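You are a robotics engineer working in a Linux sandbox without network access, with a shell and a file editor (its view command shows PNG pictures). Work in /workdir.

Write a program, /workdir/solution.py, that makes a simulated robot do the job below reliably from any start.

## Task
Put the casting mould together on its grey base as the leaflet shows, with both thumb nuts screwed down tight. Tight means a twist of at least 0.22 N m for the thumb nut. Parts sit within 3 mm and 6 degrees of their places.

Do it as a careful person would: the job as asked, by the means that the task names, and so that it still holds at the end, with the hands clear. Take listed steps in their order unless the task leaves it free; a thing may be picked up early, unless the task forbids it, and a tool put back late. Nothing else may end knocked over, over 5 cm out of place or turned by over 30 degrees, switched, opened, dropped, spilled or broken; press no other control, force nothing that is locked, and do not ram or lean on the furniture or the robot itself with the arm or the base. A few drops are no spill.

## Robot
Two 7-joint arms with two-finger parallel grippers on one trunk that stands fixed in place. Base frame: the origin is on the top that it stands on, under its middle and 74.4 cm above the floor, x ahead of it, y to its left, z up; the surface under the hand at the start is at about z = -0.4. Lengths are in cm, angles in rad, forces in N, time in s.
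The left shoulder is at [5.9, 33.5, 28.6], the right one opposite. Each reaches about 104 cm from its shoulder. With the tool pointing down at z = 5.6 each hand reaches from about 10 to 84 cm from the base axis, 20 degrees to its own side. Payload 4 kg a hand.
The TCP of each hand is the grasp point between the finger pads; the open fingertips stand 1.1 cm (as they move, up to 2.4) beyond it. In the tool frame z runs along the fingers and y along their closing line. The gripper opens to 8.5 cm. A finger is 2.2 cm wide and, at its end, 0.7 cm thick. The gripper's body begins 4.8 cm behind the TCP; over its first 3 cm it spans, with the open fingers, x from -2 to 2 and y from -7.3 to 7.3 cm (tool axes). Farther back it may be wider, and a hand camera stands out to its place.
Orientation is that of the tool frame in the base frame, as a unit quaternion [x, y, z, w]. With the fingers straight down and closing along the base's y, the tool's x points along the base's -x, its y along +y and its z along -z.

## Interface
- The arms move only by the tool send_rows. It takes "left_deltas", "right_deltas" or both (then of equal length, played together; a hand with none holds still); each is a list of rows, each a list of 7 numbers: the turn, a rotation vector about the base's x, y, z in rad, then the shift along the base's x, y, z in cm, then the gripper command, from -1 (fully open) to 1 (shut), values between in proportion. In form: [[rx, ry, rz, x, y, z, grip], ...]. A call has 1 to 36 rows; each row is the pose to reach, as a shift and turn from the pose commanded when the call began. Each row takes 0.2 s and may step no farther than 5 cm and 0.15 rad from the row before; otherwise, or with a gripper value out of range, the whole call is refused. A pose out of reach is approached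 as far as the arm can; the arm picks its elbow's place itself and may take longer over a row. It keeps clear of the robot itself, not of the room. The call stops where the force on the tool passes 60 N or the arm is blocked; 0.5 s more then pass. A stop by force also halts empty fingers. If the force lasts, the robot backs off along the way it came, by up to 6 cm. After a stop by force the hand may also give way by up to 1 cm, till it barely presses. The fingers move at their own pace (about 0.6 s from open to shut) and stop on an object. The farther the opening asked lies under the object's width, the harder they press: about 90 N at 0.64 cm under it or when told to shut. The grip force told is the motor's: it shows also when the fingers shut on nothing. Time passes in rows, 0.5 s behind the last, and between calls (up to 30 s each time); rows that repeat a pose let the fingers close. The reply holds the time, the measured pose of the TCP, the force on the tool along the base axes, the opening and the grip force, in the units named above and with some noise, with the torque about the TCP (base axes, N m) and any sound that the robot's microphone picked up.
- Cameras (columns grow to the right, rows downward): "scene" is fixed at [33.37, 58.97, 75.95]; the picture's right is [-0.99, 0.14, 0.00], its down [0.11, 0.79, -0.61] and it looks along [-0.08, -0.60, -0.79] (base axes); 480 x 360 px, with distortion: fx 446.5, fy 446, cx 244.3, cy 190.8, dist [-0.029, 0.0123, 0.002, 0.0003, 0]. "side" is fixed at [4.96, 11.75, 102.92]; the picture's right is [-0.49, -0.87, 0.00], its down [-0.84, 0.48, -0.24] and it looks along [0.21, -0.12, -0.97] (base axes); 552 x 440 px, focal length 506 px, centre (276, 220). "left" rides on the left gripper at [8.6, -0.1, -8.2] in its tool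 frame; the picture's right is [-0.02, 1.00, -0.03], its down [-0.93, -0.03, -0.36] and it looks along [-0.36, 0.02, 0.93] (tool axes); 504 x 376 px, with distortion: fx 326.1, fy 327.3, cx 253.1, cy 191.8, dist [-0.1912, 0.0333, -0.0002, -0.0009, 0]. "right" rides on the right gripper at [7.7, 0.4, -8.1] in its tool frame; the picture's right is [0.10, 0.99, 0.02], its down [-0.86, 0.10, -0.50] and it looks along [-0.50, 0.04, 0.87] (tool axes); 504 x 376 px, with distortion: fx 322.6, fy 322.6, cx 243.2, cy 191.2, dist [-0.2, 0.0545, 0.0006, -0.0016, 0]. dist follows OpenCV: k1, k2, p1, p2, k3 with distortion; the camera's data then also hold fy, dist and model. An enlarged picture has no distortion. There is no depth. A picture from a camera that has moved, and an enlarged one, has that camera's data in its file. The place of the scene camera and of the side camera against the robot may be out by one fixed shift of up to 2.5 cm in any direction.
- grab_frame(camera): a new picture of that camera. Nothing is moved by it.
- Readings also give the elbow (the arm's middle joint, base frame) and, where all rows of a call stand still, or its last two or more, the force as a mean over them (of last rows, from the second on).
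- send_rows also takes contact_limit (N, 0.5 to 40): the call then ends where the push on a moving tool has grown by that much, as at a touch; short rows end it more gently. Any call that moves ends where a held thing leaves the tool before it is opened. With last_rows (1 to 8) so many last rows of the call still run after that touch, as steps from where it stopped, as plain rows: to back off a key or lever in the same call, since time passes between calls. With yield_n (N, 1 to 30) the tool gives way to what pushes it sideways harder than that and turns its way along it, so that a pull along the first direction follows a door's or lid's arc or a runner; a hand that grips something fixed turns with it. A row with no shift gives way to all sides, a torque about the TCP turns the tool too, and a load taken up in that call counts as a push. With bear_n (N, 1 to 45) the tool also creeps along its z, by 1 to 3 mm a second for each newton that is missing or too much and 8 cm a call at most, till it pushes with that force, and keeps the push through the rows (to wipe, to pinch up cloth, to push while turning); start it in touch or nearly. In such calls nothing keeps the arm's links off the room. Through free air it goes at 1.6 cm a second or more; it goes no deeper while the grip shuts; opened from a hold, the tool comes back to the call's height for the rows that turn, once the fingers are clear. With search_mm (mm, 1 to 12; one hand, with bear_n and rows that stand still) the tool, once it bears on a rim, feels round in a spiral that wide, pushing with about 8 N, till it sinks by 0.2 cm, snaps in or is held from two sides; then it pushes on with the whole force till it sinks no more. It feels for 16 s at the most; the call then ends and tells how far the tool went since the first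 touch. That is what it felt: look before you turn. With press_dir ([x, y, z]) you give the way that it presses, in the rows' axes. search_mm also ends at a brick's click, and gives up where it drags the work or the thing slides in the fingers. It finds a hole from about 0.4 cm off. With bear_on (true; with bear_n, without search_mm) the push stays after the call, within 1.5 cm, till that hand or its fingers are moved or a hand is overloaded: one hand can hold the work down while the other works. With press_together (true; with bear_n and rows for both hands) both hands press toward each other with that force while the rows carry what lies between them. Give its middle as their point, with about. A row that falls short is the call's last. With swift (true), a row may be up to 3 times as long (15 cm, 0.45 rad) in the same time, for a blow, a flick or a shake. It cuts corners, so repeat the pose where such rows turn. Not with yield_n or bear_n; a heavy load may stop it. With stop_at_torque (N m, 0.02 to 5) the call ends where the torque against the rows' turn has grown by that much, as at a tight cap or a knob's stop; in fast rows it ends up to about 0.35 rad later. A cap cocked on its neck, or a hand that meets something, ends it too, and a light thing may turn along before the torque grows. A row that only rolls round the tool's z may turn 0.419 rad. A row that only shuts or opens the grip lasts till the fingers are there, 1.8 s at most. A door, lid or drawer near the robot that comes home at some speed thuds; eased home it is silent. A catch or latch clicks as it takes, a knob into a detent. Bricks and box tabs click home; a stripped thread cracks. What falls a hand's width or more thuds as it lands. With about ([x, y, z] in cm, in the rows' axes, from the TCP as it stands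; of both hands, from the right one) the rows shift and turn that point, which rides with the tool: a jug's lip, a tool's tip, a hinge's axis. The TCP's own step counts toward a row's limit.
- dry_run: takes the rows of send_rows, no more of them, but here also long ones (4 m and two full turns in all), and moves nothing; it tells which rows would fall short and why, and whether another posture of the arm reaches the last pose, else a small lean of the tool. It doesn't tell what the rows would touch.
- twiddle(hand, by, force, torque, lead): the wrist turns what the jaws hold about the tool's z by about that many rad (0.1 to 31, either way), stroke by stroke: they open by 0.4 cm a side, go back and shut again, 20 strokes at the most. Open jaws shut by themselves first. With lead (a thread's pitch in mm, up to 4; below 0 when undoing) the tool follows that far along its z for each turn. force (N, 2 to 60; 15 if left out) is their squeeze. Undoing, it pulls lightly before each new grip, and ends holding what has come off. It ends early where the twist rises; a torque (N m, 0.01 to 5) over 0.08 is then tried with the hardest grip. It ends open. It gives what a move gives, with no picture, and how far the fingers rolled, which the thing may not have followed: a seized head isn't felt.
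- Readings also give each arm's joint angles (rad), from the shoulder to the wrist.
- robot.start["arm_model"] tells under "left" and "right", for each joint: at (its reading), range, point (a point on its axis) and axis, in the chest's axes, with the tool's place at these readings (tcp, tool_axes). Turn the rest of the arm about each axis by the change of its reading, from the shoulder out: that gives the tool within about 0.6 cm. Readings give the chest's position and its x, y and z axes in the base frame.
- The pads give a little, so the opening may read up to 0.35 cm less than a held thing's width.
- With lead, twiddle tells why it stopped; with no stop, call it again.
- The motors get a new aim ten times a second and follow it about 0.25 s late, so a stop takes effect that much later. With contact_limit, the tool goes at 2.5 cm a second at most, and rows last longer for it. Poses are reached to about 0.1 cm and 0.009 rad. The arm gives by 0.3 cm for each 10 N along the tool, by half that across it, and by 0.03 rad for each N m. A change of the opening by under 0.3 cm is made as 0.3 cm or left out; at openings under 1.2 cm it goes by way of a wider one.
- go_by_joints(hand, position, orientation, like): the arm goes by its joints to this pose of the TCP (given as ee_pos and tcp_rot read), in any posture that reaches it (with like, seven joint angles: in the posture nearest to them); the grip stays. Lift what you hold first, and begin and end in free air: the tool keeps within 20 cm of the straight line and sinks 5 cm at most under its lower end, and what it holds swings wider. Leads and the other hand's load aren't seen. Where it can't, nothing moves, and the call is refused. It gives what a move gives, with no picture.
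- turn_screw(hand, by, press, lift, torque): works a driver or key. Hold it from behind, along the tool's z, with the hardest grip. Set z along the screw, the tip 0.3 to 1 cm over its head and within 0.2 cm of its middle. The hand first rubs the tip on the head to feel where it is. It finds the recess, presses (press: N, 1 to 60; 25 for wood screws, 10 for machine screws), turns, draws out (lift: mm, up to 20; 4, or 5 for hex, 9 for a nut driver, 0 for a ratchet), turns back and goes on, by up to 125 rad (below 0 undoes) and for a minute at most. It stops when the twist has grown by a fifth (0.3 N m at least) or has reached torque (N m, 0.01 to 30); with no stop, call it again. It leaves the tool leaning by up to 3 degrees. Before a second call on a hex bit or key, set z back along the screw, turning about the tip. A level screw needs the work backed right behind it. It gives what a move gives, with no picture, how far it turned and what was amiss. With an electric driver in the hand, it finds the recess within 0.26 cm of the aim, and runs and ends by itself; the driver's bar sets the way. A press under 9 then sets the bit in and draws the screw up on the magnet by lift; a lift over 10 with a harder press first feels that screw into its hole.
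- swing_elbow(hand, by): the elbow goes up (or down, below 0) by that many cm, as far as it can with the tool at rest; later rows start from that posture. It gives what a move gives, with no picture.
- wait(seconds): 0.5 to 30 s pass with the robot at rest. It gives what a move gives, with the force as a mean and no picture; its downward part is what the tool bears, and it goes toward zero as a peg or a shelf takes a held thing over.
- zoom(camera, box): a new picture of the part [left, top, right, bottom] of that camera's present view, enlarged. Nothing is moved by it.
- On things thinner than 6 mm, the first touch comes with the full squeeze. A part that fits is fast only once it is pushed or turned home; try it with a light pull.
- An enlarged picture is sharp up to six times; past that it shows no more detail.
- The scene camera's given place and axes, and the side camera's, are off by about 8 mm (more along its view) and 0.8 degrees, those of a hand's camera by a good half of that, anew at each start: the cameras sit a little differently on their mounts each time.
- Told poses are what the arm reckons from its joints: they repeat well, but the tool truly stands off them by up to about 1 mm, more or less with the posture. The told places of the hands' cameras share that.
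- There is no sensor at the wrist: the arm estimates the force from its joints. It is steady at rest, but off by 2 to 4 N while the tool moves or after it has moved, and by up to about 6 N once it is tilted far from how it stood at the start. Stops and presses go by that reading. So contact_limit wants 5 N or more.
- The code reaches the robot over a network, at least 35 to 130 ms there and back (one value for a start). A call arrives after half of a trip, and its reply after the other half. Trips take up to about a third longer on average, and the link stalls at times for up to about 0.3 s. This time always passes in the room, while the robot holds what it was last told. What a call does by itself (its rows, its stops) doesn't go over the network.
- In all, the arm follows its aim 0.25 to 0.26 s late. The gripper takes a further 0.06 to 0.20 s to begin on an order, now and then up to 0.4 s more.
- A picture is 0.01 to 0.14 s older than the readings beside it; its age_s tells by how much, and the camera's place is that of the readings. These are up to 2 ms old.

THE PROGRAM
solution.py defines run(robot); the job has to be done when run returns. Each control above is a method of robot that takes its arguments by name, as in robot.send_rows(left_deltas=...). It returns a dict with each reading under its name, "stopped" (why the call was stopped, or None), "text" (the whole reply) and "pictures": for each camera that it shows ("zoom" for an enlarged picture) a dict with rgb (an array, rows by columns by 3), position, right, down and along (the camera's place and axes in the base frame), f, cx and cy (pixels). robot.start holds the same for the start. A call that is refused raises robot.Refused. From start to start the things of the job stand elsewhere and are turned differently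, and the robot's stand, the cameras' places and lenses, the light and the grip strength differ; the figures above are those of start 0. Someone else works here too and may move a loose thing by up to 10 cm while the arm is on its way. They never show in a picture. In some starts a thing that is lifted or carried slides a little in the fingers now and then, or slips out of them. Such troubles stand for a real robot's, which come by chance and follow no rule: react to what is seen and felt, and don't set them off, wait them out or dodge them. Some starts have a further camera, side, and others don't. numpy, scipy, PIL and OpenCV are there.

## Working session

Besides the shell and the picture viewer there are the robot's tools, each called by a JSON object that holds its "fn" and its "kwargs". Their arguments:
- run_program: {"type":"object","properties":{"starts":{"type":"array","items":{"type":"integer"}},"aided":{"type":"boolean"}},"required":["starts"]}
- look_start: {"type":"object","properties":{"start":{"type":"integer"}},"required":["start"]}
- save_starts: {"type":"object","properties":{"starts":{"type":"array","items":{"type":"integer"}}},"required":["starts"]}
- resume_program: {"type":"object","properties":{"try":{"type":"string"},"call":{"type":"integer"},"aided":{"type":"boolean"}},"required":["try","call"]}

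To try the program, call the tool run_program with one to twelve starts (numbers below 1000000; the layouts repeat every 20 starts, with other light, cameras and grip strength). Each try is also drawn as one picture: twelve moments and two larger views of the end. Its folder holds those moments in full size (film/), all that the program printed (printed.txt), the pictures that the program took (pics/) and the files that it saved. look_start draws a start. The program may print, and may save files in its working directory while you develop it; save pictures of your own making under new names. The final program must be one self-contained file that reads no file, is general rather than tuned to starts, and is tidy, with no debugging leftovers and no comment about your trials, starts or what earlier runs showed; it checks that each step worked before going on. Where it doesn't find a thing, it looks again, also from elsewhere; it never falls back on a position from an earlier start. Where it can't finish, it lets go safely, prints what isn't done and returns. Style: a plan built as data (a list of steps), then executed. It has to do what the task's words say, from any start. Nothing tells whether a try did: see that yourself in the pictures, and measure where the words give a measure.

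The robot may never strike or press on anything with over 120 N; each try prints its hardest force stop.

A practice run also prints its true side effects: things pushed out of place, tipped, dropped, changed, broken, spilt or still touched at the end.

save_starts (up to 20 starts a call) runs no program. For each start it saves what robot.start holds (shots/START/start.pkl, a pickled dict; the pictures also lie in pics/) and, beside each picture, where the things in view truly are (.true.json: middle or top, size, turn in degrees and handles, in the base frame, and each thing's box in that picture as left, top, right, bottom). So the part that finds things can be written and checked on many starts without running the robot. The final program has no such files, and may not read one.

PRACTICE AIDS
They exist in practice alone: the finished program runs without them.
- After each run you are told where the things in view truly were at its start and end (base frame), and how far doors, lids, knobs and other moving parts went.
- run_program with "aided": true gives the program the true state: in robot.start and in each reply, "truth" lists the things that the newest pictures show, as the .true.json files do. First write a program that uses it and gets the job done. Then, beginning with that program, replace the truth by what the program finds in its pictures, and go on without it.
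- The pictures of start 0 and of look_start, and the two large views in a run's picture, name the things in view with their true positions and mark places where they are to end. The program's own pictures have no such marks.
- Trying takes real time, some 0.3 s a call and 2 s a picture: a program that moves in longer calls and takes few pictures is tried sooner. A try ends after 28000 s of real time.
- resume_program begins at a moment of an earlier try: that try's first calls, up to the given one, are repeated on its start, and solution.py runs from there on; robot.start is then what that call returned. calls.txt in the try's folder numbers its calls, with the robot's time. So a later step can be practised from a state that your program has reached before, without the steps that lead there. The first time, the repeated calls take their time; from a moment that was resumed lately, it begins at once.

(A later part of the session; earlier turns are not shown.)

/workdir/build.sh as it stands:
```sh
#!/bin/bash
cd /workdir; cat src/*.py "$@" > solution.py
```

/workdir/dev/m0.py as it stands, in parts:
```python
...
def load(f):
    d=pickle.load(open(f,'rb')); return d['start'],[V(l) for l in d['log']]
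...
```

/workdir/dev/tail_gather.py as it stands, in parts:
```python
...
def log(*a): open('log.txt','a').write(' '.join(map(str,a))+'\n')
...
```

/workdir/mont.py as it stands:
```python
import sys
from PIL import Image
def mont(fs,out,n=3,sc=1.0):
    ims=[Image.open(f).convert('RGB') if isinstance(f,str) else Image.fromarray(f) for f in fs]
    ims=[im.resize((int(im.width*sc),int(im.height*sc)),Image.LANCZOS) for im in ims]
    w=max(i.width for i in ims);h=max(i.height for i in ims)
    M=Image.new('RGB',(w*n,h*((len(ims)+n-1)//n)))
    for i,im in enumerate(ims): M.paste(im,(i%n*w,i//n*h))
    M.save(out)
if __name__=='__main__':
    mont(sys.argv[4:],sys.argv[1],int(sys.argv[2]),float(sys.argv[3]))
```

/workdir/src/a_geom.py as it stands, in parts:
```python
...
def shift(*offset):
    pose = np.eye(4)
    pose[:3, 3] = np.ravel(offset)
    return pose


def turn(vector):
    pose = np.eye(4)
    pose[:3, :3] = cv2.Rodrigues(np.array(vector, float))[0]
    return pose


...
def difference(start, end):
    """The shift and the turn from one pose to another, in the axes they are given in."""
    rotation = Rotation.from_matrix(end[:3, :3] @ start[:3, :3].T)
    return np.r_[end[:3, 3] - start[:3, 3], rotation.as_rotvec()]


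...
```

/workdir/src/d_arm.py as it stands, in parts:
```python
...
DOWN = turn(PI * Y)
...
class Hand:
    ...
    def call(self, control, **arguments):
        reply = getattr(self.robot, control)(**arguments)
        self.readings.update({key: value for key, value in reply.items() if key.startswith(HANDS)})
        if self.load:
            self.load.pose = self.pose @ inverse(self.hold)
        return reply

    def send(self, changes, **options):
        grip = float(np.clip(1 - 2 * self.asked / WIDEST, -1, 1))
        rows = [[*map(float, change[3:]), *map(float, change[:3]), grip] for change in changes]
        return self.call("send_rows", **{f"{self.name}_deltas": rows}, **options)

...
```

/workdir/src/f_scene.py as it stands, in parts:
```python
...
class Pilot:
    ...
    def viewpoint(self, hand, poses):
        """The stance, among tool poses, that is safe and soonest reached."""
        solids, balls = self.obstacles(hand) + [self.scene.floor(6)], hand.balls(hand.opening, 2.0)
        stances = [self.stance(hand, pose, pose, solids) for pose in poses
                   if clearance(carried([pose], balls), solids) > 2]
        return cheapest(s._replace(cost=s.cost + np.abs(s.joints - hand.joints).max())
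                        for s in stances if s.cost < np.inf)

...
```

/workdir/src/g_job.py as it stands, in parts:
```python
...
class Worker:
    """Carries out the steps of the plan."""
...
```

```bash
cd /workdir && ./build.sh dev/tail_log.py && python3 -c "import solution"
```

```text
(no output)
```

{"fn": "run_program", "kwargs": {"starts": [0,3,7]}}

```text
start 0: the program ran to its end; ended at 797 s after 610 calls; force stops 0; side effects: mo collar is still touched; picture: runs/008_start0/film.png
truly, at the start (base frame, cm): mould base middle [29.0, 7.9, 3.9], turned -84.0 degrees; round core middle [43.8, -4.0, 0.7], turned 135.0 degrees; corner post middle [24.9, -46.3, 2.5], turned 35.0 degrees; square core middle [31.2, -39.7, 0.7], turned -107.0 degrees; corner post middle [44.0, -13.3, 2.5], turned 122.0 degrees; square core middle [35.8, -6.3, 0.7], turned 2.0 degrees; corner post middle [19.6, -43.9, 2.5], turned 98.0 degrees; round core middle [45.4, 10.4, 0.7], turned 158.0 degrees; corner post middle [14.2, -0.3, 2.5], turned 147.0 degrees; mould wall middle [23.6, 32.0, 2.7], turned 75.0 degrees; mould wall middle [26.8, 31.1, 2.7], turned 75.0 degrees; mould wall middle [30.0, 30.3, 2.7], turned 75.0 degrees; mould wall middle [33.2, 29.4, 2.7], turned 75.0 degrees; blue divider middle [39.7, 27.6, 2.7], turned 75.0 degrees; yellow divider middle [36.4, 28.5, 2.7], turned 75.0 degrees; pouring collar middle [22.2, -21.3, 0.1], turned -76.0 degrees
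truly, at the end (base frame, cm): mould base middle [29.0, 7.9, 3.9], turned -84.0 degrees; round core middle [32.1, 5.4, 2.7], turned 139.0 degrees; corner post middle [34.0, 14.2, 3.5], turned 5.0 degrees; square core middle [31.5, 11.0, 2.7], turned -85.0 degrees; corner post middle [24.0, 1.7, 3.4], turned -174.0 degrees; square core middle [26.5, 4.8, 2.7], turned 7.0 degrees; corner post middle [22.7, 13.0, 3.5], turned -84.0 degrees; round core middle [25.9, 10.4, 2.7], turned 166.0 degrees; corner post middle [35.3, 3.0, 3.5], turned 96.0 degrees; mould wall middle [34.7, 8.6, 4.0], turned 96.0 degrees; mould wall middle [28.4, 13.7, 4.0], turned 6.0 degrees; mould wall middle [30.4, 1.2, 5.7], turned 6.0 degrees; mould wall middle [23.4, 7.4, 4.0], turned 96.0 degrees; blue divider middle [28.9, 8.1, 4.0], turned 95.0 degrees; yellow divider middle [29.0, 8.0, 4.0], turned 6.0 degrees; pouring collar middle [28.8, 7.8, 9.8], turned -84.0 degrees
the pouring collar does not show in the fingers

start 3: the program ran to its end; ended at 32 s after 49 calls; force stops 0; side effects: none; picture: runs/008_start3/film.png
truly, at the start (base frame, cm): mould base middle [26.1, 20.8, 3.9], turned -84.0 degrees; round core middle [40.5, 30.5, 0.3], turned -89.0 degrees; corner post middle [13.4, -13.4, 2.4], turned 3.0 degrees; square core middle [41.7, -9.8, 0.3], turned 11.0 degrees; corner post middle [38.8, 8.3, 2.4], turned 55.0 degrees; square core middle [10.0, 15.5, 0.3], turned -65.0 degrees; corner post middle [47.2, 2.5, 2.4], turned -41.0 degrees; round core middle [42.2, 23.4, 0.3], turned -147.0 degrees; corner post middle [40.5, 0.9, 2.4], turned 80.0 degrees; mould wall middle [17.0, 42.1, 2.6], turned 104.0 degrees; mould wall middle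 [20.6, 42.9, 2.6], turned 104.0 degrees; mould wall middle [24.3, 43.8, 2.6], turned 104.0 degrees; mould wall middle [27.9, 44.7, 2.6], turned 104.0 degrees; blue divider middle [35.2, 46.5, 2.6], turned -76.0 degrees; yellow divider middle [31.6, 45.6, 2.6], turned -76.0 degrees; pouring collar middle [29.3, -6.3, -0.3], turned -80.0 degrees
truly, at the end (base frame, cm): mould base middle [26.1, 20.8, 3.9], turned -84.0 degrees; round core middle [40.5, 30.5, 0.3], turned -89.0 degrees; corner post middle [13.4, -13.4, 2.4], turned 3.0 degrees; square core middle [41.7, -9.8, 0.3], turned 11.0 degrees; corner post middle [38.8, 8.3, 2.4], turned 55.0 degrees; square core middle [10.0, 15.5, 0.3], turned -65.0 degrees; corner post middle [47.2, 2.5, 2.4], turned -41.0 degrees; round core middle [42.2, 23.4, 0.3], turned -147.0 degrees; corner post middle [40.5, 0.9, 2.4], turned 80.0 degrees; mould wall middle [17.0, 42.1, 2.6], turned 104.0 degrees; mould wall middle [20.6, 42.9, 2.6], turned 104.0 degrees; mould wall middle [24.3, 43.8, 2.6], turned 104.0 degrees; mould wall middle [27.9, 44.7, 2.6], turned 104.0 degrees; blue divider middle [35.2, 46.5, 2.6], turned -76.0 degrees; yellow divider middle [31.6, 45.6, 2.6], turned -76.0 degrees; pouring collar middle [29.3, -6.3, -0.3], turned -80.0 degrees
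the right arm stopped on its way: stopped (right hand): the arm was blocked; the commanded pose is now the measured one
the right arm stopped on its way: stopped (right hand): the arm was blocked; the commanded pose is now the measured one
the right arm stopped on its way: stopped (right hand): the arm was blocked; the commanded pose is now the measured one

start 7: the program ran to its end; ended at 19 s after 31 calls; force stops 0; side effects: none; picture: runs/008_start7/film.png
truly, at the start (base frame, cm): mould base middle [31.2, 5.8, 4.0], turned -85.0 degrees; round core middle [15.7, -1.6, 0.4], turned -159.0 degrees; corner post middle [47.6, -36.7, 2.5], turned 161.0 degrees; square core middle [44.8, -31.1, 0.4], turned 73.0 degrees; corner post middle [47.0, -7.9, 2.5], turned 118.0 degrees; square core middle [43.8, -13.1, 0.4], turned -138.0 degrees; corner post middle [5.1, -24.7, 2.5], turned -25.0 degrees; round core middle [45.8, 13.7, 0.4], turned 134.0 degrees; corner post middle [46.2, -20.1, 2.5], turned 178.0 degrees; mould wall middle [21.0, 30.2, 2.7], turned 95.0 degrees; mould wall middle [24.7, 30.5, 2.7], turned 95.0 degrees; mould wall middle [28.4, 30.8, 2.7], turned 95.0 degrees; mould wall middle [32.2, 31.1, 2.7], turned 95.0 degrees; blue divider middle [35.9, 31.4, 2.7], turned 95.0 degrees; yellow divider middle [39.6, 31.7, 2.7], turned 95.0 degrees; pouring collar middle [30.4, -20.1, -0.2], turned -88.0 degrees
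truly, at the end (base frame, cm): mould base middle [31.2, 5.8, 4.0], turned -85.0 degrees; round core middle [15.7, -1.6, 0.4], turned -159.0 degrees; corner post middle [47.6, -36.7, 2.5], turned 161.0 degrees; square core middle [44.8, -31.1, 0.4], turned 73.0 degrees; corner post middle [47.0, -7.9, 2.5], turned 118.0 degrees; square core middle [43.8, -13.1, 0.4], turned -138.0 degrees; corner post middle [5.1, -24.7, 2.5], turned -25.0 degrees; round core middle [45.8, 13.7, 0.4], turned 134.0 degrees; corner post middle [46.2, -20.1, 2.5], turned 178.0 degrees; mould wall middle [21.0, 30.2, 2.7], turned 95.0 degrees; mould wall middle [24.7, 30.5, 2.7], turned 95.0 degrees; mould wall middle [28.4, 30.8, 2.7], turned 95.0 degrees; mould wall middle [32.2, 31.1, 2.7], turned 95.0 degrees; blue divider middle [35.9, 31.4, 2.7], turned 95.0 degrees; yellow divider middle [39.6, 31.7, 2.7], turned 95.0 degrees; pouring collar middle [30.4, -20.1, -0.2], turned -88.0 degrees
the right arm found no free way
the right arm found no free way
the right arm found no free way
```

```bash
cd /workdir; cut -c1-220 runs/008_start3/log.txt | head -14; cut -c1-220 runs/008_start7/log.txt | head -9; grep -E "SPOT|GRASP|SETB|END" runs/008_start0/log.txt | cut -c1-170; grep -n GRASP runs/008_start0/log.txt | head -2; awk '/GRASP/{n++} n==1' runs/008_start0/log.txt | cut -c1-330
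```

```text
1 4   L go_by   -> 22.28,58.18,41.90 F -1,3,-2 w 8.53 g 0 q -0.94,-0.10,0.05,1.60,0.00,1.55,-2.46 dq 0.06  
2 6   R go_by   -> 35.03,-16.05,29.84 F 3,-2,1 w 8.53 g 0 q 0.61,0.47,0.24,1.42,-0.13,1.79,2.71 dq 0.06  
7 8   R go_by   -> 22.27,-9.17,27.34 F 3,-2,0 w 8.53 g 0 q 0.59,0.46,-0.02,1.67,-0.34,1.69,2.53 dq 0.02  
12 10   R go_by   -> 35.81,3.74,29.97 F 2,-2,0 w 8.53 g 0 q 0.63,0.45,0.00,1.39,-0.41,1.42,2.08 dq 0.00  
17 13   R go_by   -> 41.28,-28.85,38.56 F 2,-2,-2 w 8.53 g 0 q 0.04,0.07,0.05,1.54,-0.13,1.50,2.08 dq 0.34  the right forearm leant on something, up to 50 N | stops so far: 1 | stopped (right hand): the arm was blocked; 
17 13 SETBACK the right arm stopped on its way: stopped (right hand): the arm was blocked; the commanded pose is now the measured one
18 16   R go_by   -> 35.00,-16.03,29.83 F 2,-1,-1 w 8.53 g 0 q 0.61,0.46,0.23,1.42,-0.13,1.79,2.70 dq 0.07  stops so far: 1
23 17   R go_by   -> 22.29,-9.22,27.25 F 4,-3,-1 w 8.53 g 0 q 0.59,0.46,-0.02,1.67,-0.34,1.69,2.54 dq 0.02  stops so far: 1
28 20   R go_by   -> 35.81,3.69,29.93 F 2,-1,2 w 8.53 g 0 q 0.63,0.45,0.01,1.39,-0.41,1.42,2.08 dq 0.01  stops so far: 1
33 22   R go_by   -> 40.81,-28.83,38.64 F 2,-2,-1 w 8.53 g 0 q -0.02,0.07,-0.02,1.55,-0.13,1.51,2.09 dq 0.28  the right forearm leant on something, up to 38 N | stops so far: 2 | stopped (right hand): the arm was blocked
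33 22 SETBACK the right arm stopped on its way: stopped (right hand): the arm was blocked; the commanded pose is now the measured one
34 25   R go_by   -> 34.97,-16.05,29.84 F 3,-2,-1 w 8.53 g 0 q 0.61,0.46,0.23,1.42,-0.13,1.79,2.70 dq 0.07  the right forearm leant on something, up to 12 N | stops so far: 2
39 27   R go_by   -> 22.27,-9.18,27.34 F 2,-2,-1 w 8.53 g 0 q 0.59,0.45,-0.02,1.67,-0.34,1.69,2.53 dq 0.02  stops so far: 2
44 29   R go_by   -> 35.79,3.68,29.94 F 2,-1,1 w 8.53 g 0 q 0.63,0.44,0.01,1.40,-0.41,1.41,2.08 dq 0.01  stops so far: 2
1 3   L go_by   -> 22.28,58.19,41.88 F 2,1,-2 w 8.51 g 0 q -1.04,-0.10,-0.03,1.60,-0.01,1.55,2.52 dq 0.04  
2 8   R go_by   -> 29.70,-19.63,30.55 F 1,-1,-1 w 8.51 g 0 q -0.39,-0.28,-0.58,2.07,-0.30,1.13,1.04 dq 0.03  
7 10   R go_by   -> 17.26,-12.71,28.90 F 2,-0,-0 w 8.51 g 0 q -0.14,-0.33,-0.59,2.15,-0.47,1.27,0.83 dq 0.02  
11 10 SETBACK the right arm found no free way
12 13   R go_by   -> 29.70,-19.67,30.53 F 0,2,-1 w 8.51 g 0 q -0.38,-0.28,-0.57,2.07,-0.29,1.13,1.04 dq 0.05  
17 15   R go_by   -> 17.23,-12.74,28.93 F 1,0,-1 w 8.51 g 0 q -0.15,-0.33,-0.59,2.15,-0.47,1.27,0.83 dq 0.02  
21 15 SETBACK the right arm found no free way
22 17   R go_by   -> 29.72,-19.70,30.52 F 1,1,-2 w 8.51 g 0 q -0.38,-0.28,-0.56,2.07,-0.30,1.13,1.05 dq 0.05  
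27 19   R go_by   -> 17.23,-12.72,28.91 F 1,-1,0 w 8.51 g 0 q -0.14,-0.33,-0.59,2.15,-0.47,1.27,0.83 dq 0.02  
53 88 SPOT pouring collar ['22.3,-21.3,0.0'] k 1.1539 table -0.38 cpu 3.1
53 88 SPOT mould wall ['33.3,29.5,2.7', '23.6,32.1,2.6', '26.9,31.3,2.6', '30.0,30.3,2.7'] k 1.1539 table -0.38 cpu 6.8
53 88 SPOT blue divider ['39.7,27.7,2.7'] k 1.1539 table -0.38 cpu 6.0
53 88 SPOT yellow divider ['36.5,28.7,2.7'] k 1.1539 table -0.38 cpu 7.3
53 88 SPOT round core ['45.6,10.5,0.6', '44.0,-3.9,0.5'] k 1.1539 table -0.38 cpu 1.0
53 88 SPOT square core ['36.0,-6.3,0.5', '31.3,-39.8,0.5'] k 1.1539 table -0.38 cpu 3.3
53 88 SPOT thumb nut ['9.5,19.1,0.2', '39.1,-21.7,-0.0'] k 1.1539 table -0.38 cpu 1.0
53 88 SPOT corner post ['14.3,-0.2,2.4', '19.7,-44.0,2.4', '25.1,-46.4,2.4'] k 1.1539 table -0.38 cpu 3.1
53 88 GRASP square core right cost 1.07 (0.00 0.92) tilt -0 from 36.0,-6.3,0.5 to 26.6,4.8,2.7 cpu 0.1
83 154 GRASP square core right cost 2.50 (0.39 1.62) tilt -15 from 31.3,-39.8,0.5 to 31.5,11.1,2.8 cpu 0.3
135 210 GRASP round core right cost 1.02 (0.00 0.89) tilt -0 from 44.0,-3.9,0.5 to 32.2,5.4,2.7 cpu 0.9
164 242 GRASP round core right cost 1.30 (0.00 0.89) tilt -0 from 45.6,10.5,0.6 to 25.9,10.4,2.7 cpu 0.3
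193 279 GRASP corner post right cost 1.08 (0.00 0.83) tilt -0 from 14.3,-0.2,2.4 to 35.4,2.9,3.5 cpu 0.2
246 332 GRASP corner post right cost 2.08 (1.19 0.43) tilt -15 from 25.1,-46.4,2.4 to 33.9,14.1,3.3 cpu 0.3
276 370 GRASP corner post right cost 2.60 (1.15 0.97) tilt -30 from 19.7,-44.0,2.4 to 22.9,12.9,3.4 cpu 0.2
312 414 SPOT corner post [] k 1.1539 table -0.38 cpu 0.5
317 416 SPOT corner post ['44.1,-13.2,2.4'] k 1.1539 table -0.38 cpu 0.6
317 416 GRASP corner post right cost 1.02 (0.00 0.82) tilt -0 from 44.1,-13.2,2.4 to 24.1,1.7,3.5 cpu 0.1
346 449 GRASP mould wall right cost 2.19 (0.94 0.86) tilt -0 from 23.6,32.1,2.6 to 34.7,8.6,4.0 cpu 1.5
375 491 GRASP mould wall right cost 2.64 (0.84 1.58) tilt 15 from 33.3,29.5,2.7 to 23.4,7.2,4.0 cpu 1.0
404 527 GRASP mould wall right cost 3.51 (0.88 2.26) tilt 15 from 26.9,31.3,2.6 to 28.5,13.6,4.0 cpu 0.6
455 584 GRASP mould wall right cost 3.14 (0.40 2.29) tilt 15 from 30.0,30.3,2.7 to 29.7,2.3,4.0 cpu 0.3
508 654 GRASP blue divider left cost 1.59 (0.55 0.73) tilt -0 from 39.7,27.7,2.7 to 29.0,7.9,4.0 cpu 0.2
562 739 GRASP yellow divider left cost 1.23 (0.27 0.73) tilt -0 from 36.5,28.7,2.7 to 29.1,8.0,4.0 cpu 0.1
591 775 GRASP pouring collar left cost 2.03 (0.00 1.77) tilt -0 from 22.3,-21.3,0.0 to 29.1,8.0,6.8 cpu 0.3
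610 797 SETBACK the pouring collar does not show in the fingers
610 797 END cpu 60
30:53 88 GRASP square core right cost 1.07 (0.00 0.92) tilt -0 from 36.0,-6.3,0.5 to 26.6,4.8,2.7 cpu 0.1
61:83 154 GRASP square core right cost 2.50 (0.39 1.62) tilt -15 from 31.3,-39.8,0.5 to 31.5,11.1,2.8 cpu 0.3
53 88 GRASP square core right cost 1.07 (0.00 0.92) tilt -0 from 36.0,-6.3,0.5 to 26.6,4.8,2.7 cpu 0.1
54 123   L go_by   -> 22.36,58.18,41.85 F 2,1,1 w 8.52 g 0 q -0.90,-0.10,0.08,1.60,0.01,1.55,-1.64 dq 0.10  
55 126   R go_by   -> 35.95,-6.34,13.85 F 0,-0,-1 w 8.52 g 0 q 0.73,0.43,0.01,1.91,-0.01,0.80,-2.24 dq 0.01  
56 128   R send_ 1x 0.00,0.00,0.00  -> 35.96,-6.36,13.86 F 0,-0,-1 w 4.53 g 0   right joints allow a turn about the tool's z of: [1.92, -6.283]
57 128 fit check_loose square core sup 1.00 sh 1.00 d(tool) -0.01,0.13,-0.17 0.000,0.000,0.008 at 35.87,-6.31,0.70
58 129   R send_ 4x -0.09,0.05,-8.42  -> 35.83,-6.30,5.44 F 0,-1,-2 w 4.53 g 0   right joints allow a turn about the tool's z of: [1.92, -6.283]
59 129 fit check_loose square core sup 0.96 sh 1.00 d(tool) 0.01,0.01,-0.03 0.000,-0.000,0.001 at 35.86,-6.32,0.72
60 130   R send_ 1x 0.03,-0.02,-0.47  -> 35.97,-6.26,4.92 F 2,-1,-1 w 4.53 g 0   right joints allow a turn about the tool's z of: [1.92, -6.283]
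61 132   R send_ 9x -0.11,-0.06,-2.45 {'contact_limit': 8} -> 35.82,-6.35,2.55 F -1,0,0 w 4.53 g 0  T -0.04,-0.05,0.15 right joints allow a turn about the tool's z of: [1.92, -6.283]
62 134   R send_ 1x 0.00,0.00,0.00  -> 35.83,-6.35,2.55 F -0,0,0 w 3.33 g 52   right joints allow a turn about the tool's z of: [1.92, -6.283]
63 135   R send_ 4x 0.00,0.00,3.00  -> 35.79,-6.39,5.56 F 0,-1,-3 w 3.33 g 52   right joints allow a turn about the tool's z of: [1.92, -6.283]
64 137   R send_ 5x 0.21,0.07,8.32  -> 36.04,-6.30,13.83 F -0,-0,-2 w 3.33 g 52   right joints allow a turn about the tool's z of: [1.92, -6.283]
65 138   R go_by   -> 26.57,4.85,13.88 F 0,-0,-0 w 3.33 g 51 q 1.09,0.48,0.02,1.81,-0.01,0.84,-2.53 dq 0.02  
66 138 fit check_held square core sup 0.88 sh 0.63 d(tool) -0.02,-0.02,0.18 0.013,-0.089,0.007 at 26.59,4.87,11.96
67 138 fit check_held base sup 0.95 sh 0.61 d(tool) 0.02,0.03,-0.03 0.001,0.000,-0.000 at 29.07,7.92,1.72
68 140   R send_ 5x 0.00,0.07,-6.81  -> 26.65,4.90,7.09 F 1,-0,-1 w 3.33 g 52   right joints allow a turn about the tool's z of: [1.396, -6.283]
69 141   R send_ 2x -0.08,0.02,-1.22  -> 26.55,4.87,5.84 F -0,-0,-1 w 3.33 g 52   right joints allow a turn about the tool's z of: [1.396, -6.283]
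70 142   R send_ 1x 0.02,0.05,0.03  -> 26.55,5.00,5.85 F -0,-1,-0 w 3.33 g 51   right joints allow a turn about the tool's z of: [1.396, -6.283]
71 143   R send_ 1x 0.02,-0.08,0.02  -> 26.51,4.85,5.93 F 0,1,-2 w 3.33 g 52   right joints allow a turn about the tool's z of: [1.396, -6.283]
72 144   R send_ 1x 0.06,0.07,-0.06  -> 26.67,4.98,5.80 F 1,-0,-1 w 3.33 g 52   right joints allow a turn about the tool's z of: [1.396, -6.283]
73 144 fit check_held square core sup 0.75 sh 0.61 d(tool) 0.03,0.01,-0.11 -0.003,0.092,-0.000 at 26.65,4.84,3.99
74 144 fit check_held base sup 0.97 sh 0.36 d(tool) -0.02,0.03,-0.02 0.002,-0.002,0.000 at 29.03,7.94,1.74
75 145   R send_ 1x -0.12,-0.21,-0.09  -> 26.49,4.69,5.70 F 0,-1,-2 w 3.33 g 51   right joints allow a turn about the tool's z of: [1.396, -6.283]
76 146   R send_ 1x 0.06,0.08,0.01  -> 26.50,4.84,5.73 F 0,-2,-2 w 3.33 g 52   right joints allow a turn about the tool's z of: [1.396, -6.283]
77 146   R send_ 1x 0.05,-0.07,-0.02  -> 26.60,4.79,5.73 F 1,-0,-2 w 3.33 g 52   right joints allow a turn about the tool's z of: [1.571, -6.283]
78 147   R send_ 1x -0.05,-0.02,-0.02  -> 26.58,4.69,5.67 F 1,-0,-2 w 3.33 g 52   right joints allow a turn about the tool's z of: [1.571, -6.283]
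79 150   R send_ 10x 0.00,0.00,-1.36 {'contact_limit': 7} -> 26.53,4.73,4.59 F -1,-0,4 w 3.33 g 52  T -0.21,-0.03,0.19 right joints allow a turn about the tool's z of: [1.571, -6.283]
80 151   R send_ 1x 0.00,0.00,0.00  -> 26.52,4.72,4.58 F -1,-0,-2 w 4.41 g 0   right joints allow a turn about the tool's z of: [1.571, -6.283]
81 153   R send_ 4x 0.00,0.00,3.00  -> 26.54,4.77,7.40 F 0,-0,-1 w 4.41 g 0   right joints allow a turn about the tool's z of: [1.396, -6.283]
82 153 fit insert square core sup 0.92 sh 0.79 d(tool) -0.04,-0.00,0.07 0.001,-0.003,-0.006 at 26.52,4.87,2.67
83 154   R send_ 3x 0.05,0.06,6.48  -> 26.58,4.83,13.86 F 1,-0,-2 w 4.41 g 0   right joints allow a turn about the tool's z of: [1.396, -6.283]
```

View /workdir/runs/008_start0/film.png

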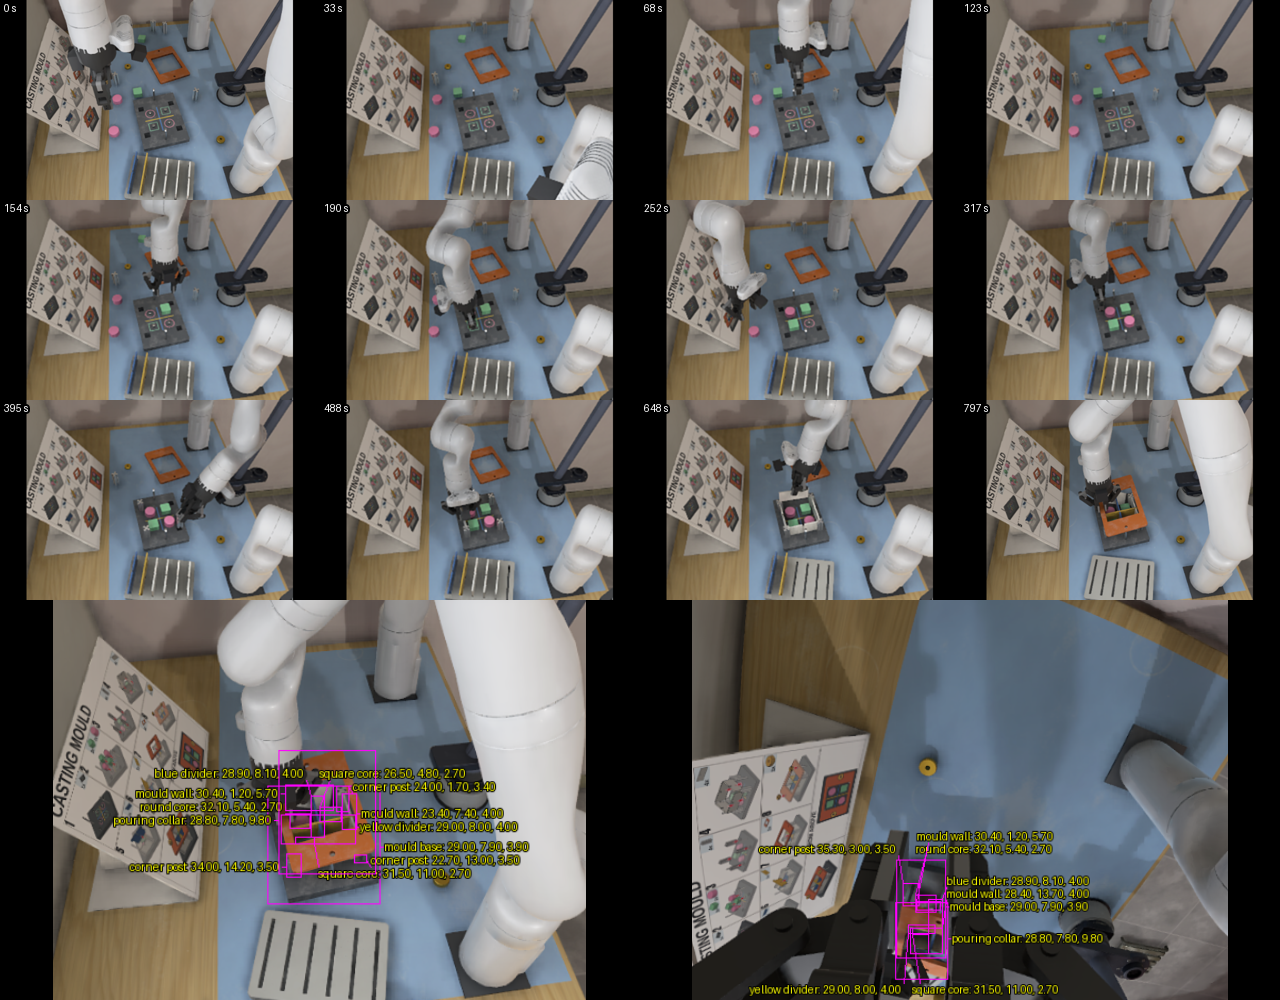

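```bash
cd /workdir && cat > dev/tail_x.py <<'E'

def run(robot):
    w=Worker(robot); R=w.hands[1]
    T=shift(28,6,16)@turn(.5*Z)@DOWN
    w.pilot.go(R,w.pilot.viewpoint(R,[T]))
    p0=R.pose; c=np.zeros(6); D=[]
    def go(tag,rows,**o):
        nonlocal c
        rows=np.array([np.r_[r,0,0,0] for r in rows]); R.send(rows,**o); c=c+rows[-1]
        D.append((tag,c.copy(),difference(p0,R.pose),R.joints))
    for i in range(4): go('zero',[[0,0,0]])
    for i in range(8): go('tiny',[[1e-3,0,0]])
    for i in range(8): go('z',[[0,0,.5*(-1)**i]])
    for i in range(12): go('x+',[[.02,0,0]])
    for i in range(12): go('x-',[[-.02,0,0]])
    for i in range(8): go('y+',[[0,.05,0]])
    for i in range(8): go('y-rep',[[0,-.05,0]]*5)
    for i in range(8): go('zslow',np.linspace(0,[0,0,-.3],4)[1:],contact_limit=7)
    for i in range(6): go('zup',np.linspace(0,[0,0,.4],5)[1:])
    for i in range(8): go('updown',[[0,0,.5],[0,0,.5],[0,0,.25],[0,0,0]])
    for i in range(4):
        R.call('wait',seconds=1); D.append(('wait',c.copy(),difference(p0,R.pose),R.joints))
    pickle.dump(D,open('data.pkl','wb'))
E
./build.sh dev/tail_log.py dev/tail_x.py
```

```text
(no output)
```

{"fn": "run_program", "kwargs": {"starts": [0], "aided": true}}

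```text
start 0: the program ran to its end; ended at 93 s after 88 calls; force stops 0; side effects: none; picture: runs/009_start0/film.png
truly, at the start (base frame, cm): mould base middle [29.0, 7.9, 3.9], turned -84.0 degrees; round core middle [43.8, -4.0, 0.7], turned 135.0 degrees; corner post middle [24.9, -46.3, 2.5], turned 35.0 degrees; square core middle [31.2, -39.7, 0.7], turned -107.0 degrees; corner post middle [44.0, -13.3, 2.5], turned 122.0 degrees; square core middle [35.8, -6.3, 0.7], turned 2.0 degrees; corner post middle [19.6, -43.9, 2.5], turned 98.0 degrees; round core middle [45.4, 10.4, 0.7], turned 158.0 degrees; corner post middle [14.2, -0.3, 2.5], turned 147.0 degrees; mould wall middle [23.6, 32.0, 2.7], turned 75.0 degrees; mould wall middle [26.8, 31.1, 2.7], turned 75.0 degrees; mould wall middle [30.0, 30.3, 2.7], turned 75.0 degrees; mould wall middle [33.2, 29.4, 2.7], turned 75.0 degrees; blue divider middle [39.7, 27.6, 2.7], turned 75.0 degrees; yellow divider middle [36.4, 28.5, 2.7], turned 75.0 degrees; pouring collar middle [22.2, -21.3, 0.1], turned -76.0 degrees
truly, at the end (base frame, cm): mould base middle [29.0, 7.9, 3.9], turned -84.0 degrees; round core middle [43.8, -4.0, 0.7], turned 135.0 degrees; corner post middle [24.9, -46.3, 2.5], turned 35.0 degrees; square core middle [31.2, -39.7, 0.7], turned -107.0 degrees; corner post middle [44.0, -13.3, 2.5], turned 122.0 degrees; square core middle [35.8, -6.3, 0.7], turned 2.0 degrees; corner post middle [19.6, -43.9, 2.5], turned 98.0 degrees; round core middle [45.4, 10.4, 0.7], turned 158.0 degrees; corner post middle [14.2, -0.3, 2.5], turned 147.0 degrees; mould wall middle [23.6, 32.0, 2.7], turned 75.0 degrees; mould wall middle [26.8, 31.1, 2.7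], turned 75.0 degrees; mould wall middle [30.0, 30.3, 2.7], turned 75.0 degrees; mould wall middle [33.2, 29.4, 2.7], turned 75.0 degrees; blue divider middle [39.7, 27.6, 2.7], turned 75.0 degrees; yellow divider middle [36.4, 28.5, 2.7], turned 75.0 degrees; pouring collar middle [22.2, -21.3, 0.1], turned -76.0 degrees
```

```bash
cd /workdir && python3 - <<'E'
import pickle,numpy as np,itertools
D=pickle.load(open('runs/009_start0/data.pkl','rb'))
for tag,g in itertools.groupby(D,key=lambda d:d[0]):
    g=list(g); E=np.array([d[2]-d[1] for d in g])
    print(tag)
    for i in range(3): print('  ','xyz'[i],' '.join('%3d'%round(v*100) for v in E[:,i]),'   r',' '.join('%3d'%round(v*1000) for v in E[:,3+i]))
E
```

```text
zero
   x   2   2   2   2    r   1   1   1   1
   y   0  -1  -1  -1    r   2   2   2   2
   z   4   4   3   4    r   0   0   0   0
tiny
   x   2   2   2   2   1   1   1   1    r   1   1   1   1   1   1   1   1
   y  -1  -1  -1   0  -1  -1  -1  -1    r   2   2   2   2   2   2   2   2
   z   4   4   4   4   4   4   4   4    r   0   0   0   0   0   0   0   0
z
   x   0   0   1   5   0   2   0   2    r   1   1   1   1   1   1   1   1
   y  -4  -2  -3   1  -3  -2  -2  -2    r   2   2   2   2   2   2   2   2
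   z   0   3   6   1   1  -2   2   2    r   0   0   0   0   0   0   0   0
x+
   x   0  -2  -5  -6   3  -1  -2  -5  -7   5   1  -1    r   1   1   1   1   1   1   1   1   1   1   1   1
   y  -3  -3  -3  -3  -2  -2  -2  -2  -2  -5  -5  -4    r   2   2   2   2   2   2   2   2   2   2   2   2
   z   5   4   4   4   3   2   3   3   3   4   3   4    r   0   0   0   0   0   0   0   0   0   0   0   0
x-
   x   2   4   5  -5  -1   1   3   5  -5  -2   0   2    r   1   1   1   1   1   1   1   1   1   1   1   1
   y  -4  -4  -4  -2  -2  -2  -2  -2   0  -1  -1  -1    r   2   2   2   2   2   2   2   2   2   2   2   2
   z   3   3   3   3   4   3   3   3   3   3   3   3    r   0   0   0   0   0   0   0   0   0   0   0   0
y+
   x   2   2   2  -4  -3  -3  -3  -3    r   1   1   1   1   1   1   1   1
   y  -6   1  -5  -1  -7  -1  -7  -1    r   2   2   2   2   2   2   2   2
   z   3   2   2   4   4   1   0   2    r   0   0   0   0   0   0   0   0
y-rep
   x  -2  -4  -4  -4  -4  -5  -2  -2    r   1   1   1   1   1   1   1   1
   y   3  -2   3   1   5   1   1   6    r   2   2   2   2   2   2   2   2
   z   3   0   0   0   0   2   1   0    r   0   0   0   0   0   0   0   0
zslow
   x  -7  -3  -3  -4  -5  -4  -3  -2    r   1   1   1   1   1   1   1   1
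   y  -2   3   3  -1  -2  -2  -2   1    r   2   2   2   2   2   2   2   2
   z   1   3   5   1   2  -1  -5   3    r   0   0   0   0   0   0   0   0
zup
   x  -3  -4  -2  -1  -2  -2    r   2   1   2   2   1   2
   y  -2  -5  -3  -2  -3  -3    r   0   2   0   0   2   0
   z   1  -3   3   4   0   5    r   0   0   0   0   0   0
updown
   x  -3  -3  -4  -1  -2  -3  -6  -7    r   1   1   1   1   1   1   1   1
   y  -3  -4  -6  -3   2   1  -1  -1    r   2   2   2   2   2   2   2   2
   z   5   2   1  -1  -1   3   6  -3    r   0   0   0   0   0   0   0   0
wait
   x  -7  -7  -7  -7    r   1   1   1   1
   y   0   0  -1   0    r   2   2   2   2
   z  -1  -1  -1  -1    r   0   0   0   0
```

```bash
cd /workdir && cat > dev/lg.sh <<'E'
#!/bin/bash
# lg.sh run from to [pattern]
awk -v a=$2 -v b=$3 '$1>=a && $1<=b' /workdir/runs/$1/log.txt | sed -E "s/(right|left) joints allow[^]]*\]( \| )?//; s/'contact_limit': /cl/; s/check_//; s/d\(tool\)/d/; s/send_ //; s/  +/ /g; s/stops so far: [0-9]+( \| )?//; s/; the commanded pose is now the measured one//" | grep -E "${4:-.}" | cut -c1-${5:-200}
E
chmod +x dev/lg.sh; dev/lg.sh 008_start0 404 610 "GRASP|held|insert|cl7|bear"
```

```text
404 527 GRASP mould wall right cost 3.51 (0.88 2.26) tilt 15 from 26.9,31.3,2.6 to 28.5,13.6,4.0 cpu 0.6
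416 545 fit held mould wall sup 0.99 sh 0.50 d -0.01,-0.02,0.01 0.003,0.005,-0.003 at 28.06,13.55,13.42
417 545 fit held base sup 0.95 sh 0.27 d 0.00,0.05,0.05 0.000,-0.000,0.001 at 29.13,7.90,1.66
423 550 fit held mould wall sup 0.96 sh 0.57 d -0.18,-0.08,0.20 0.020,-0.020,0.005 at 28.42,13.55,8.68
424 550 fit held base sup 0.96 sh 0.27 d -0.01,0.01,0.01 0.000,0.000,-0.000 at 29.13,7.90,1.65
429 556 R 34x 0.00,0.00,-5.07 {cl7} -> 28.29,13.59,11.32 F -0,-1,-1 w 0.45 g 87 T 0.03,-0.07,-0.05 stopped in row 8 (right hand): the force on the tool changed by as much as was asked; the commanded p
434 559 fit held mould wall sup 0.97 sh 0.57 d 0.02,-0.01,-0.02 -0.002,0.002,-0.001 at 28.50,13.57,8.82
435 559 fit held base sup 0.95 sh 0.27 d -0.03,0.01,-0.03 -0.000,-0.000,0.000 at 29.09,7.88,1.67
440 565 R 34x 0.00,0.00,-5.07 {cl7} -> 28.29,13.54,11.35 F -1,1,-0 w 0.45 g 87 T -0.24,-0.29,0.03 stopped in row 9 (right hand): the force on the tool changed by as much as was asked; the commanded po
445 568 fit held mould wall sup 0.97 sh 0.50 d 0.27,0.01,-0.18 -0.014,0.026,-0.002 at 28.74,13.56,9.08
446 568 fit held base sup 0.95 sh 0.26 d 0.01,-0.03,0.01 0.000,-0.000,0.000 at 29.10,7.91,1.67
451 579 R 34x 0.00,0.00,-5.07 {cl7} -> 28.18,13.54,6.82 F 0,-1,3 w 0.45 g 86 T -0.10,0.23,0.03 
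454 582 fit insert mould wall sup 0.91 sh 0.92 d -0.26,-0.15,0.36 0.013,0.024,0.002 at 28.32,13.66,3.57
455 584 GRASP mould wall right cost 3.14 (0.40 2.29) tilt 15 from 30.0,30.3,2.7 to 29.7,2.3,4.0 cpu 0.3
467 603 fit held mould wall sup 0.99 sh 0.57 d 0.04,-0.01,-0.01 0.006,-0.000,-0.002 at 29.30,2.25,13.46
468 603 fit held base sup 0.90 sh 0.27 d -0.02,0.00,-0.01 0.000,0.000,-0.001 at 29.08,7.90,1.67
474 608 fit held mould wall sup 0.96 sh 0.57 d -0.18,-0.07,0.12 0.011,0.001,0.005 at 29.58,2.27,8.73
475 608 fit held base sup 0.91 sh 0.27 d -0.02,-0.02,-0.02 0.000,-0.000,-0.000 at 29.05,7.92,1.69
480 614 R 34x 0.00,0.00,-5.07 {cl7} -> 29.37,2.40,11.39 F -1,0,-1 w 0.45 g 87 T -0.06,-0.12,0.00 stopped in row 6 (right hand): the force on the tool changed by as much as was asked; the commanded pos
485 617 fit held mould wall sup 0.98 sh 0.58 d 0.09,-0.05,0.01 0.010,-0.015,0.004 at 29.72,2.28,8.89
486 617 fit held base sup 0.90 sh 0.27 d 0.02,0.02,0.01 0.000,-0.000,0.000 at 29.08,7.90,1.69
491 623 R 34x 0.00,0.00,-5.07 {cl7} -> 29.37,2.34,11.27 F -0,-0,-2 w 0.45 g 87 T 0.00,0.05,0.06 stopped in row 7 (right hand): the force on the tool changed by as much as was asked; the commanded pose
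496 626 fit held mould wall sup 0.99 sh 0.58 d 0.03,-0.02,0.00 0.000,0.003,-0.001 at 29.77,2.35,8.91
497 626 fit held base sup 0.87 sh 0.27 d -0.04,-0.02,0.00 0.002,0.001,0.001 at 29.04,7.91,1.68
502 631 R 34x 0.00,0.00,-5.07 {cl7} -> 29.30,2.31,11.31 F -1,-1,-1 w 0.45 g 87 T 0.10,-0.19,0.07 stopped in row 6 (right hand): the force on the tool changed by as much as was asked; the commanded pos
503 648 R 4x 0.00,0.00,0.00 {'bear_n': 8, 'search_mm': 3} -> 29.67,2.29,11.30 F -1,1,6 w 0.45 g 87 T 0.17,-0.17,0.09 the right tool went since the first touch: [0.24, 0.0, -0.02]
504 650 R 31x 0.00,0.00,-4.57 {cl7} -> 29.66,2.22,11.26 F -2,-2,-0 w 0.45 g 87 T 0.15,-0.25,0.20 stopped in row 5 (right hand): the force on the tool changed by as much as was asked; the commanded pos
507 653 fit insert mould wall sup 0.63 sh 0.55 d 0.28,0.17,0.43 0.036,-0.030,-0.067 at 30.05,2.14,3.63
508 654 GRASP blue divider left cost 1.59 (0.55 0.73) tilt -0 from 39.7,27.7,2.7 to 29.0,7.9,4.0 cpu 0.2
521 675 fit held blue divider sup 0.87 sh 0.62 d -0.05,-0.01,0.23 0.010,0.091,-0.018 at 28.99,7.81,13.17
522 675 fit held base sup 0.97 sh 0.16 d 0.05,0.04,0.01 -0.000,-0.002,0.001 at 29.08,7.96,1.67
528 680 fit held blue divider sup 0.87 sh 0.62 d 0.16,0.02,-0.00 -0.013,0.009,0.000 at 29.05,8.00,8.90
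529 680 fit held base sup 0.92 sh 0.09 d 0.01,-0.00,0.00 -0.001,0.001,-0.000 at 29.07,7.97,1.67
534 689 L 34x 0.00,0.00,-5.07 {cl7} -> 28.99,8.21,8.94 F 0,0,1 w 0.45 g 86 T -0.35,0.01,-0.30 stopped in row 23 (left hand): the force on the tool changed by as much as was asked; the commanded pose n
539 693 fit held blue divider sup 0.88 sh 0.63 d 0.04,0.04,0.09 -0.020,0.013,0.005 at 29.09,8.01,8.87
540 693 fit held base sup 0.92 sh 0.09 d 0.01,-0.00,0.00 -0.000,-0.002,0.000 at 29.07,7.98,1.66
545 702 L 34x 0.00,0.00,-5.07 {cl7} -> 29.10,8.27,8.79 F 2,-1,1 w 0.45 g 87 T -0.07,0.10,-0.05 stopped in row 24 (left hand): the force on the tool changed by as much as was asked; the commanded pose 
550 706 fit held blue divider sup 0.89 sh 0.57 d 0.19,0.02,-0.04 -0.018,0.034,0.003 at 28.99,8.12,8.81
551 706 fit held base sup 0.96 sh 0.08 d 0.01,-0.00,-0.01 -0.002,0.000,-0.000 at 29.06,7.99,1.67
556 715 L 34x 0.00,0.00,-5.07 {cl7} -> 29.09,8.20,8.61 F 1,-0,2 w 0.45 g 87 T -0.40,0.10,-0.02 stopped in row 26 (left hand): the force on the tool changed by as much as was asked; the commanded pose 
557 732 L 4x 0.00,0.00,0.00 {'bear_n': 8, 'search_mm': 3} -> 29.23,7.95,8.57 F -0,-0,7 w 0.48 g 86 T -0.67,0.06,-0.40 the left tool went since the first touch: [0.15, -0.19, 0.0]
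558 734 L 13x 0.00,0.00,-1.87 {cl7} -> 29.25,8.11,7.38 F 2,0,1 w 0.45 g 86 T 0.03,0.07,-0.25 stopped in row 9 (left hand): the force on the tool changed by as much as was asked; the commanded pose now
561 737 fit insert blue divider sup 0.93 sh 0.69 d 0.05,0.01,0.10 -0.020,-0.006,0.007 at 29.06,8.02,3.87
562 739 GRASP yellow divider left cost 1.23 (0.27 0.73) tilt -0 from 36.5,28.7,2.7 to 29.1,8.0,4.0 cpu 0.1
574 755 fit held yellow divider sup 0.94 sh 0.64 d 0.12,-0.06,0.00 0.001,0.004,-0.004 at 29.13,8.04,13.51
575 755 fit held base sup 0.74 sh 0.09 d 0.04,0.00,0.01 0.000,-0.000,0.000 at 29.11,7.99,1.66
581 760 fit held yellow divider sup 0.98 sh 0.66 d -0.02,-0.01,0.05 -0.013,0.007,0.001 at 29.07,7.95,8.83
582 760 fit held base sup 0.66 sh 0.09 d -0.02,-0.00,-0.03 -0.002,0.000,0.001 at 29.09,7.99,1.69
587 771 L 34x 0.00,0.00,-5.07 {cl7} -> 26.86,7.70,6.81 F 1,1,-0 w 0.45 g 86 T -0.28,0.05,-0.08 stopped in row 34 (left hand): the force on the tool changed by as much as was asked; the commanded pose 
590 774 fit insert yellow divider sup 0.99 sh 0.93 d 0.08,-0.09,0.16 0.017,-0.018,-0.003 at 29.14,8.09,3.84
591 775 GRASP pouring collar left cost 2.03 (0.00 1.77) tilt -0 from 22.3,-21.3,0.0 to 29.1,8.0,6.8 cpu 0.3
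603 792 fit held pouring collar sup 0.93 sh 0.51 d 0.02,-0.03,0.02 0.009,-0.002,-0.003 at 29.07,8.03,11.67
604 792 fit held base sup 0.81 sh 0.04 d 0.05,0.38,-0.02 -0.001,-0.000,-0.001 at 28.71,7.90,1.71
610 797 fit held pouring collar sup 0.50 sh 0.57 d 0.30,-0.10,0.36 0.020,0.069,-0.015 at 28.98,7.53,8.55
```

```bash
cd /workdir/runs/008_start0 && python3 ../../mont.py ../../v/a.png 4 0.95 o0066* o0073* o0416* o0423* o0424* o0454* o0521* o0528* o0529* o0603* o0604* o0610*
```

```text
(no output)
```

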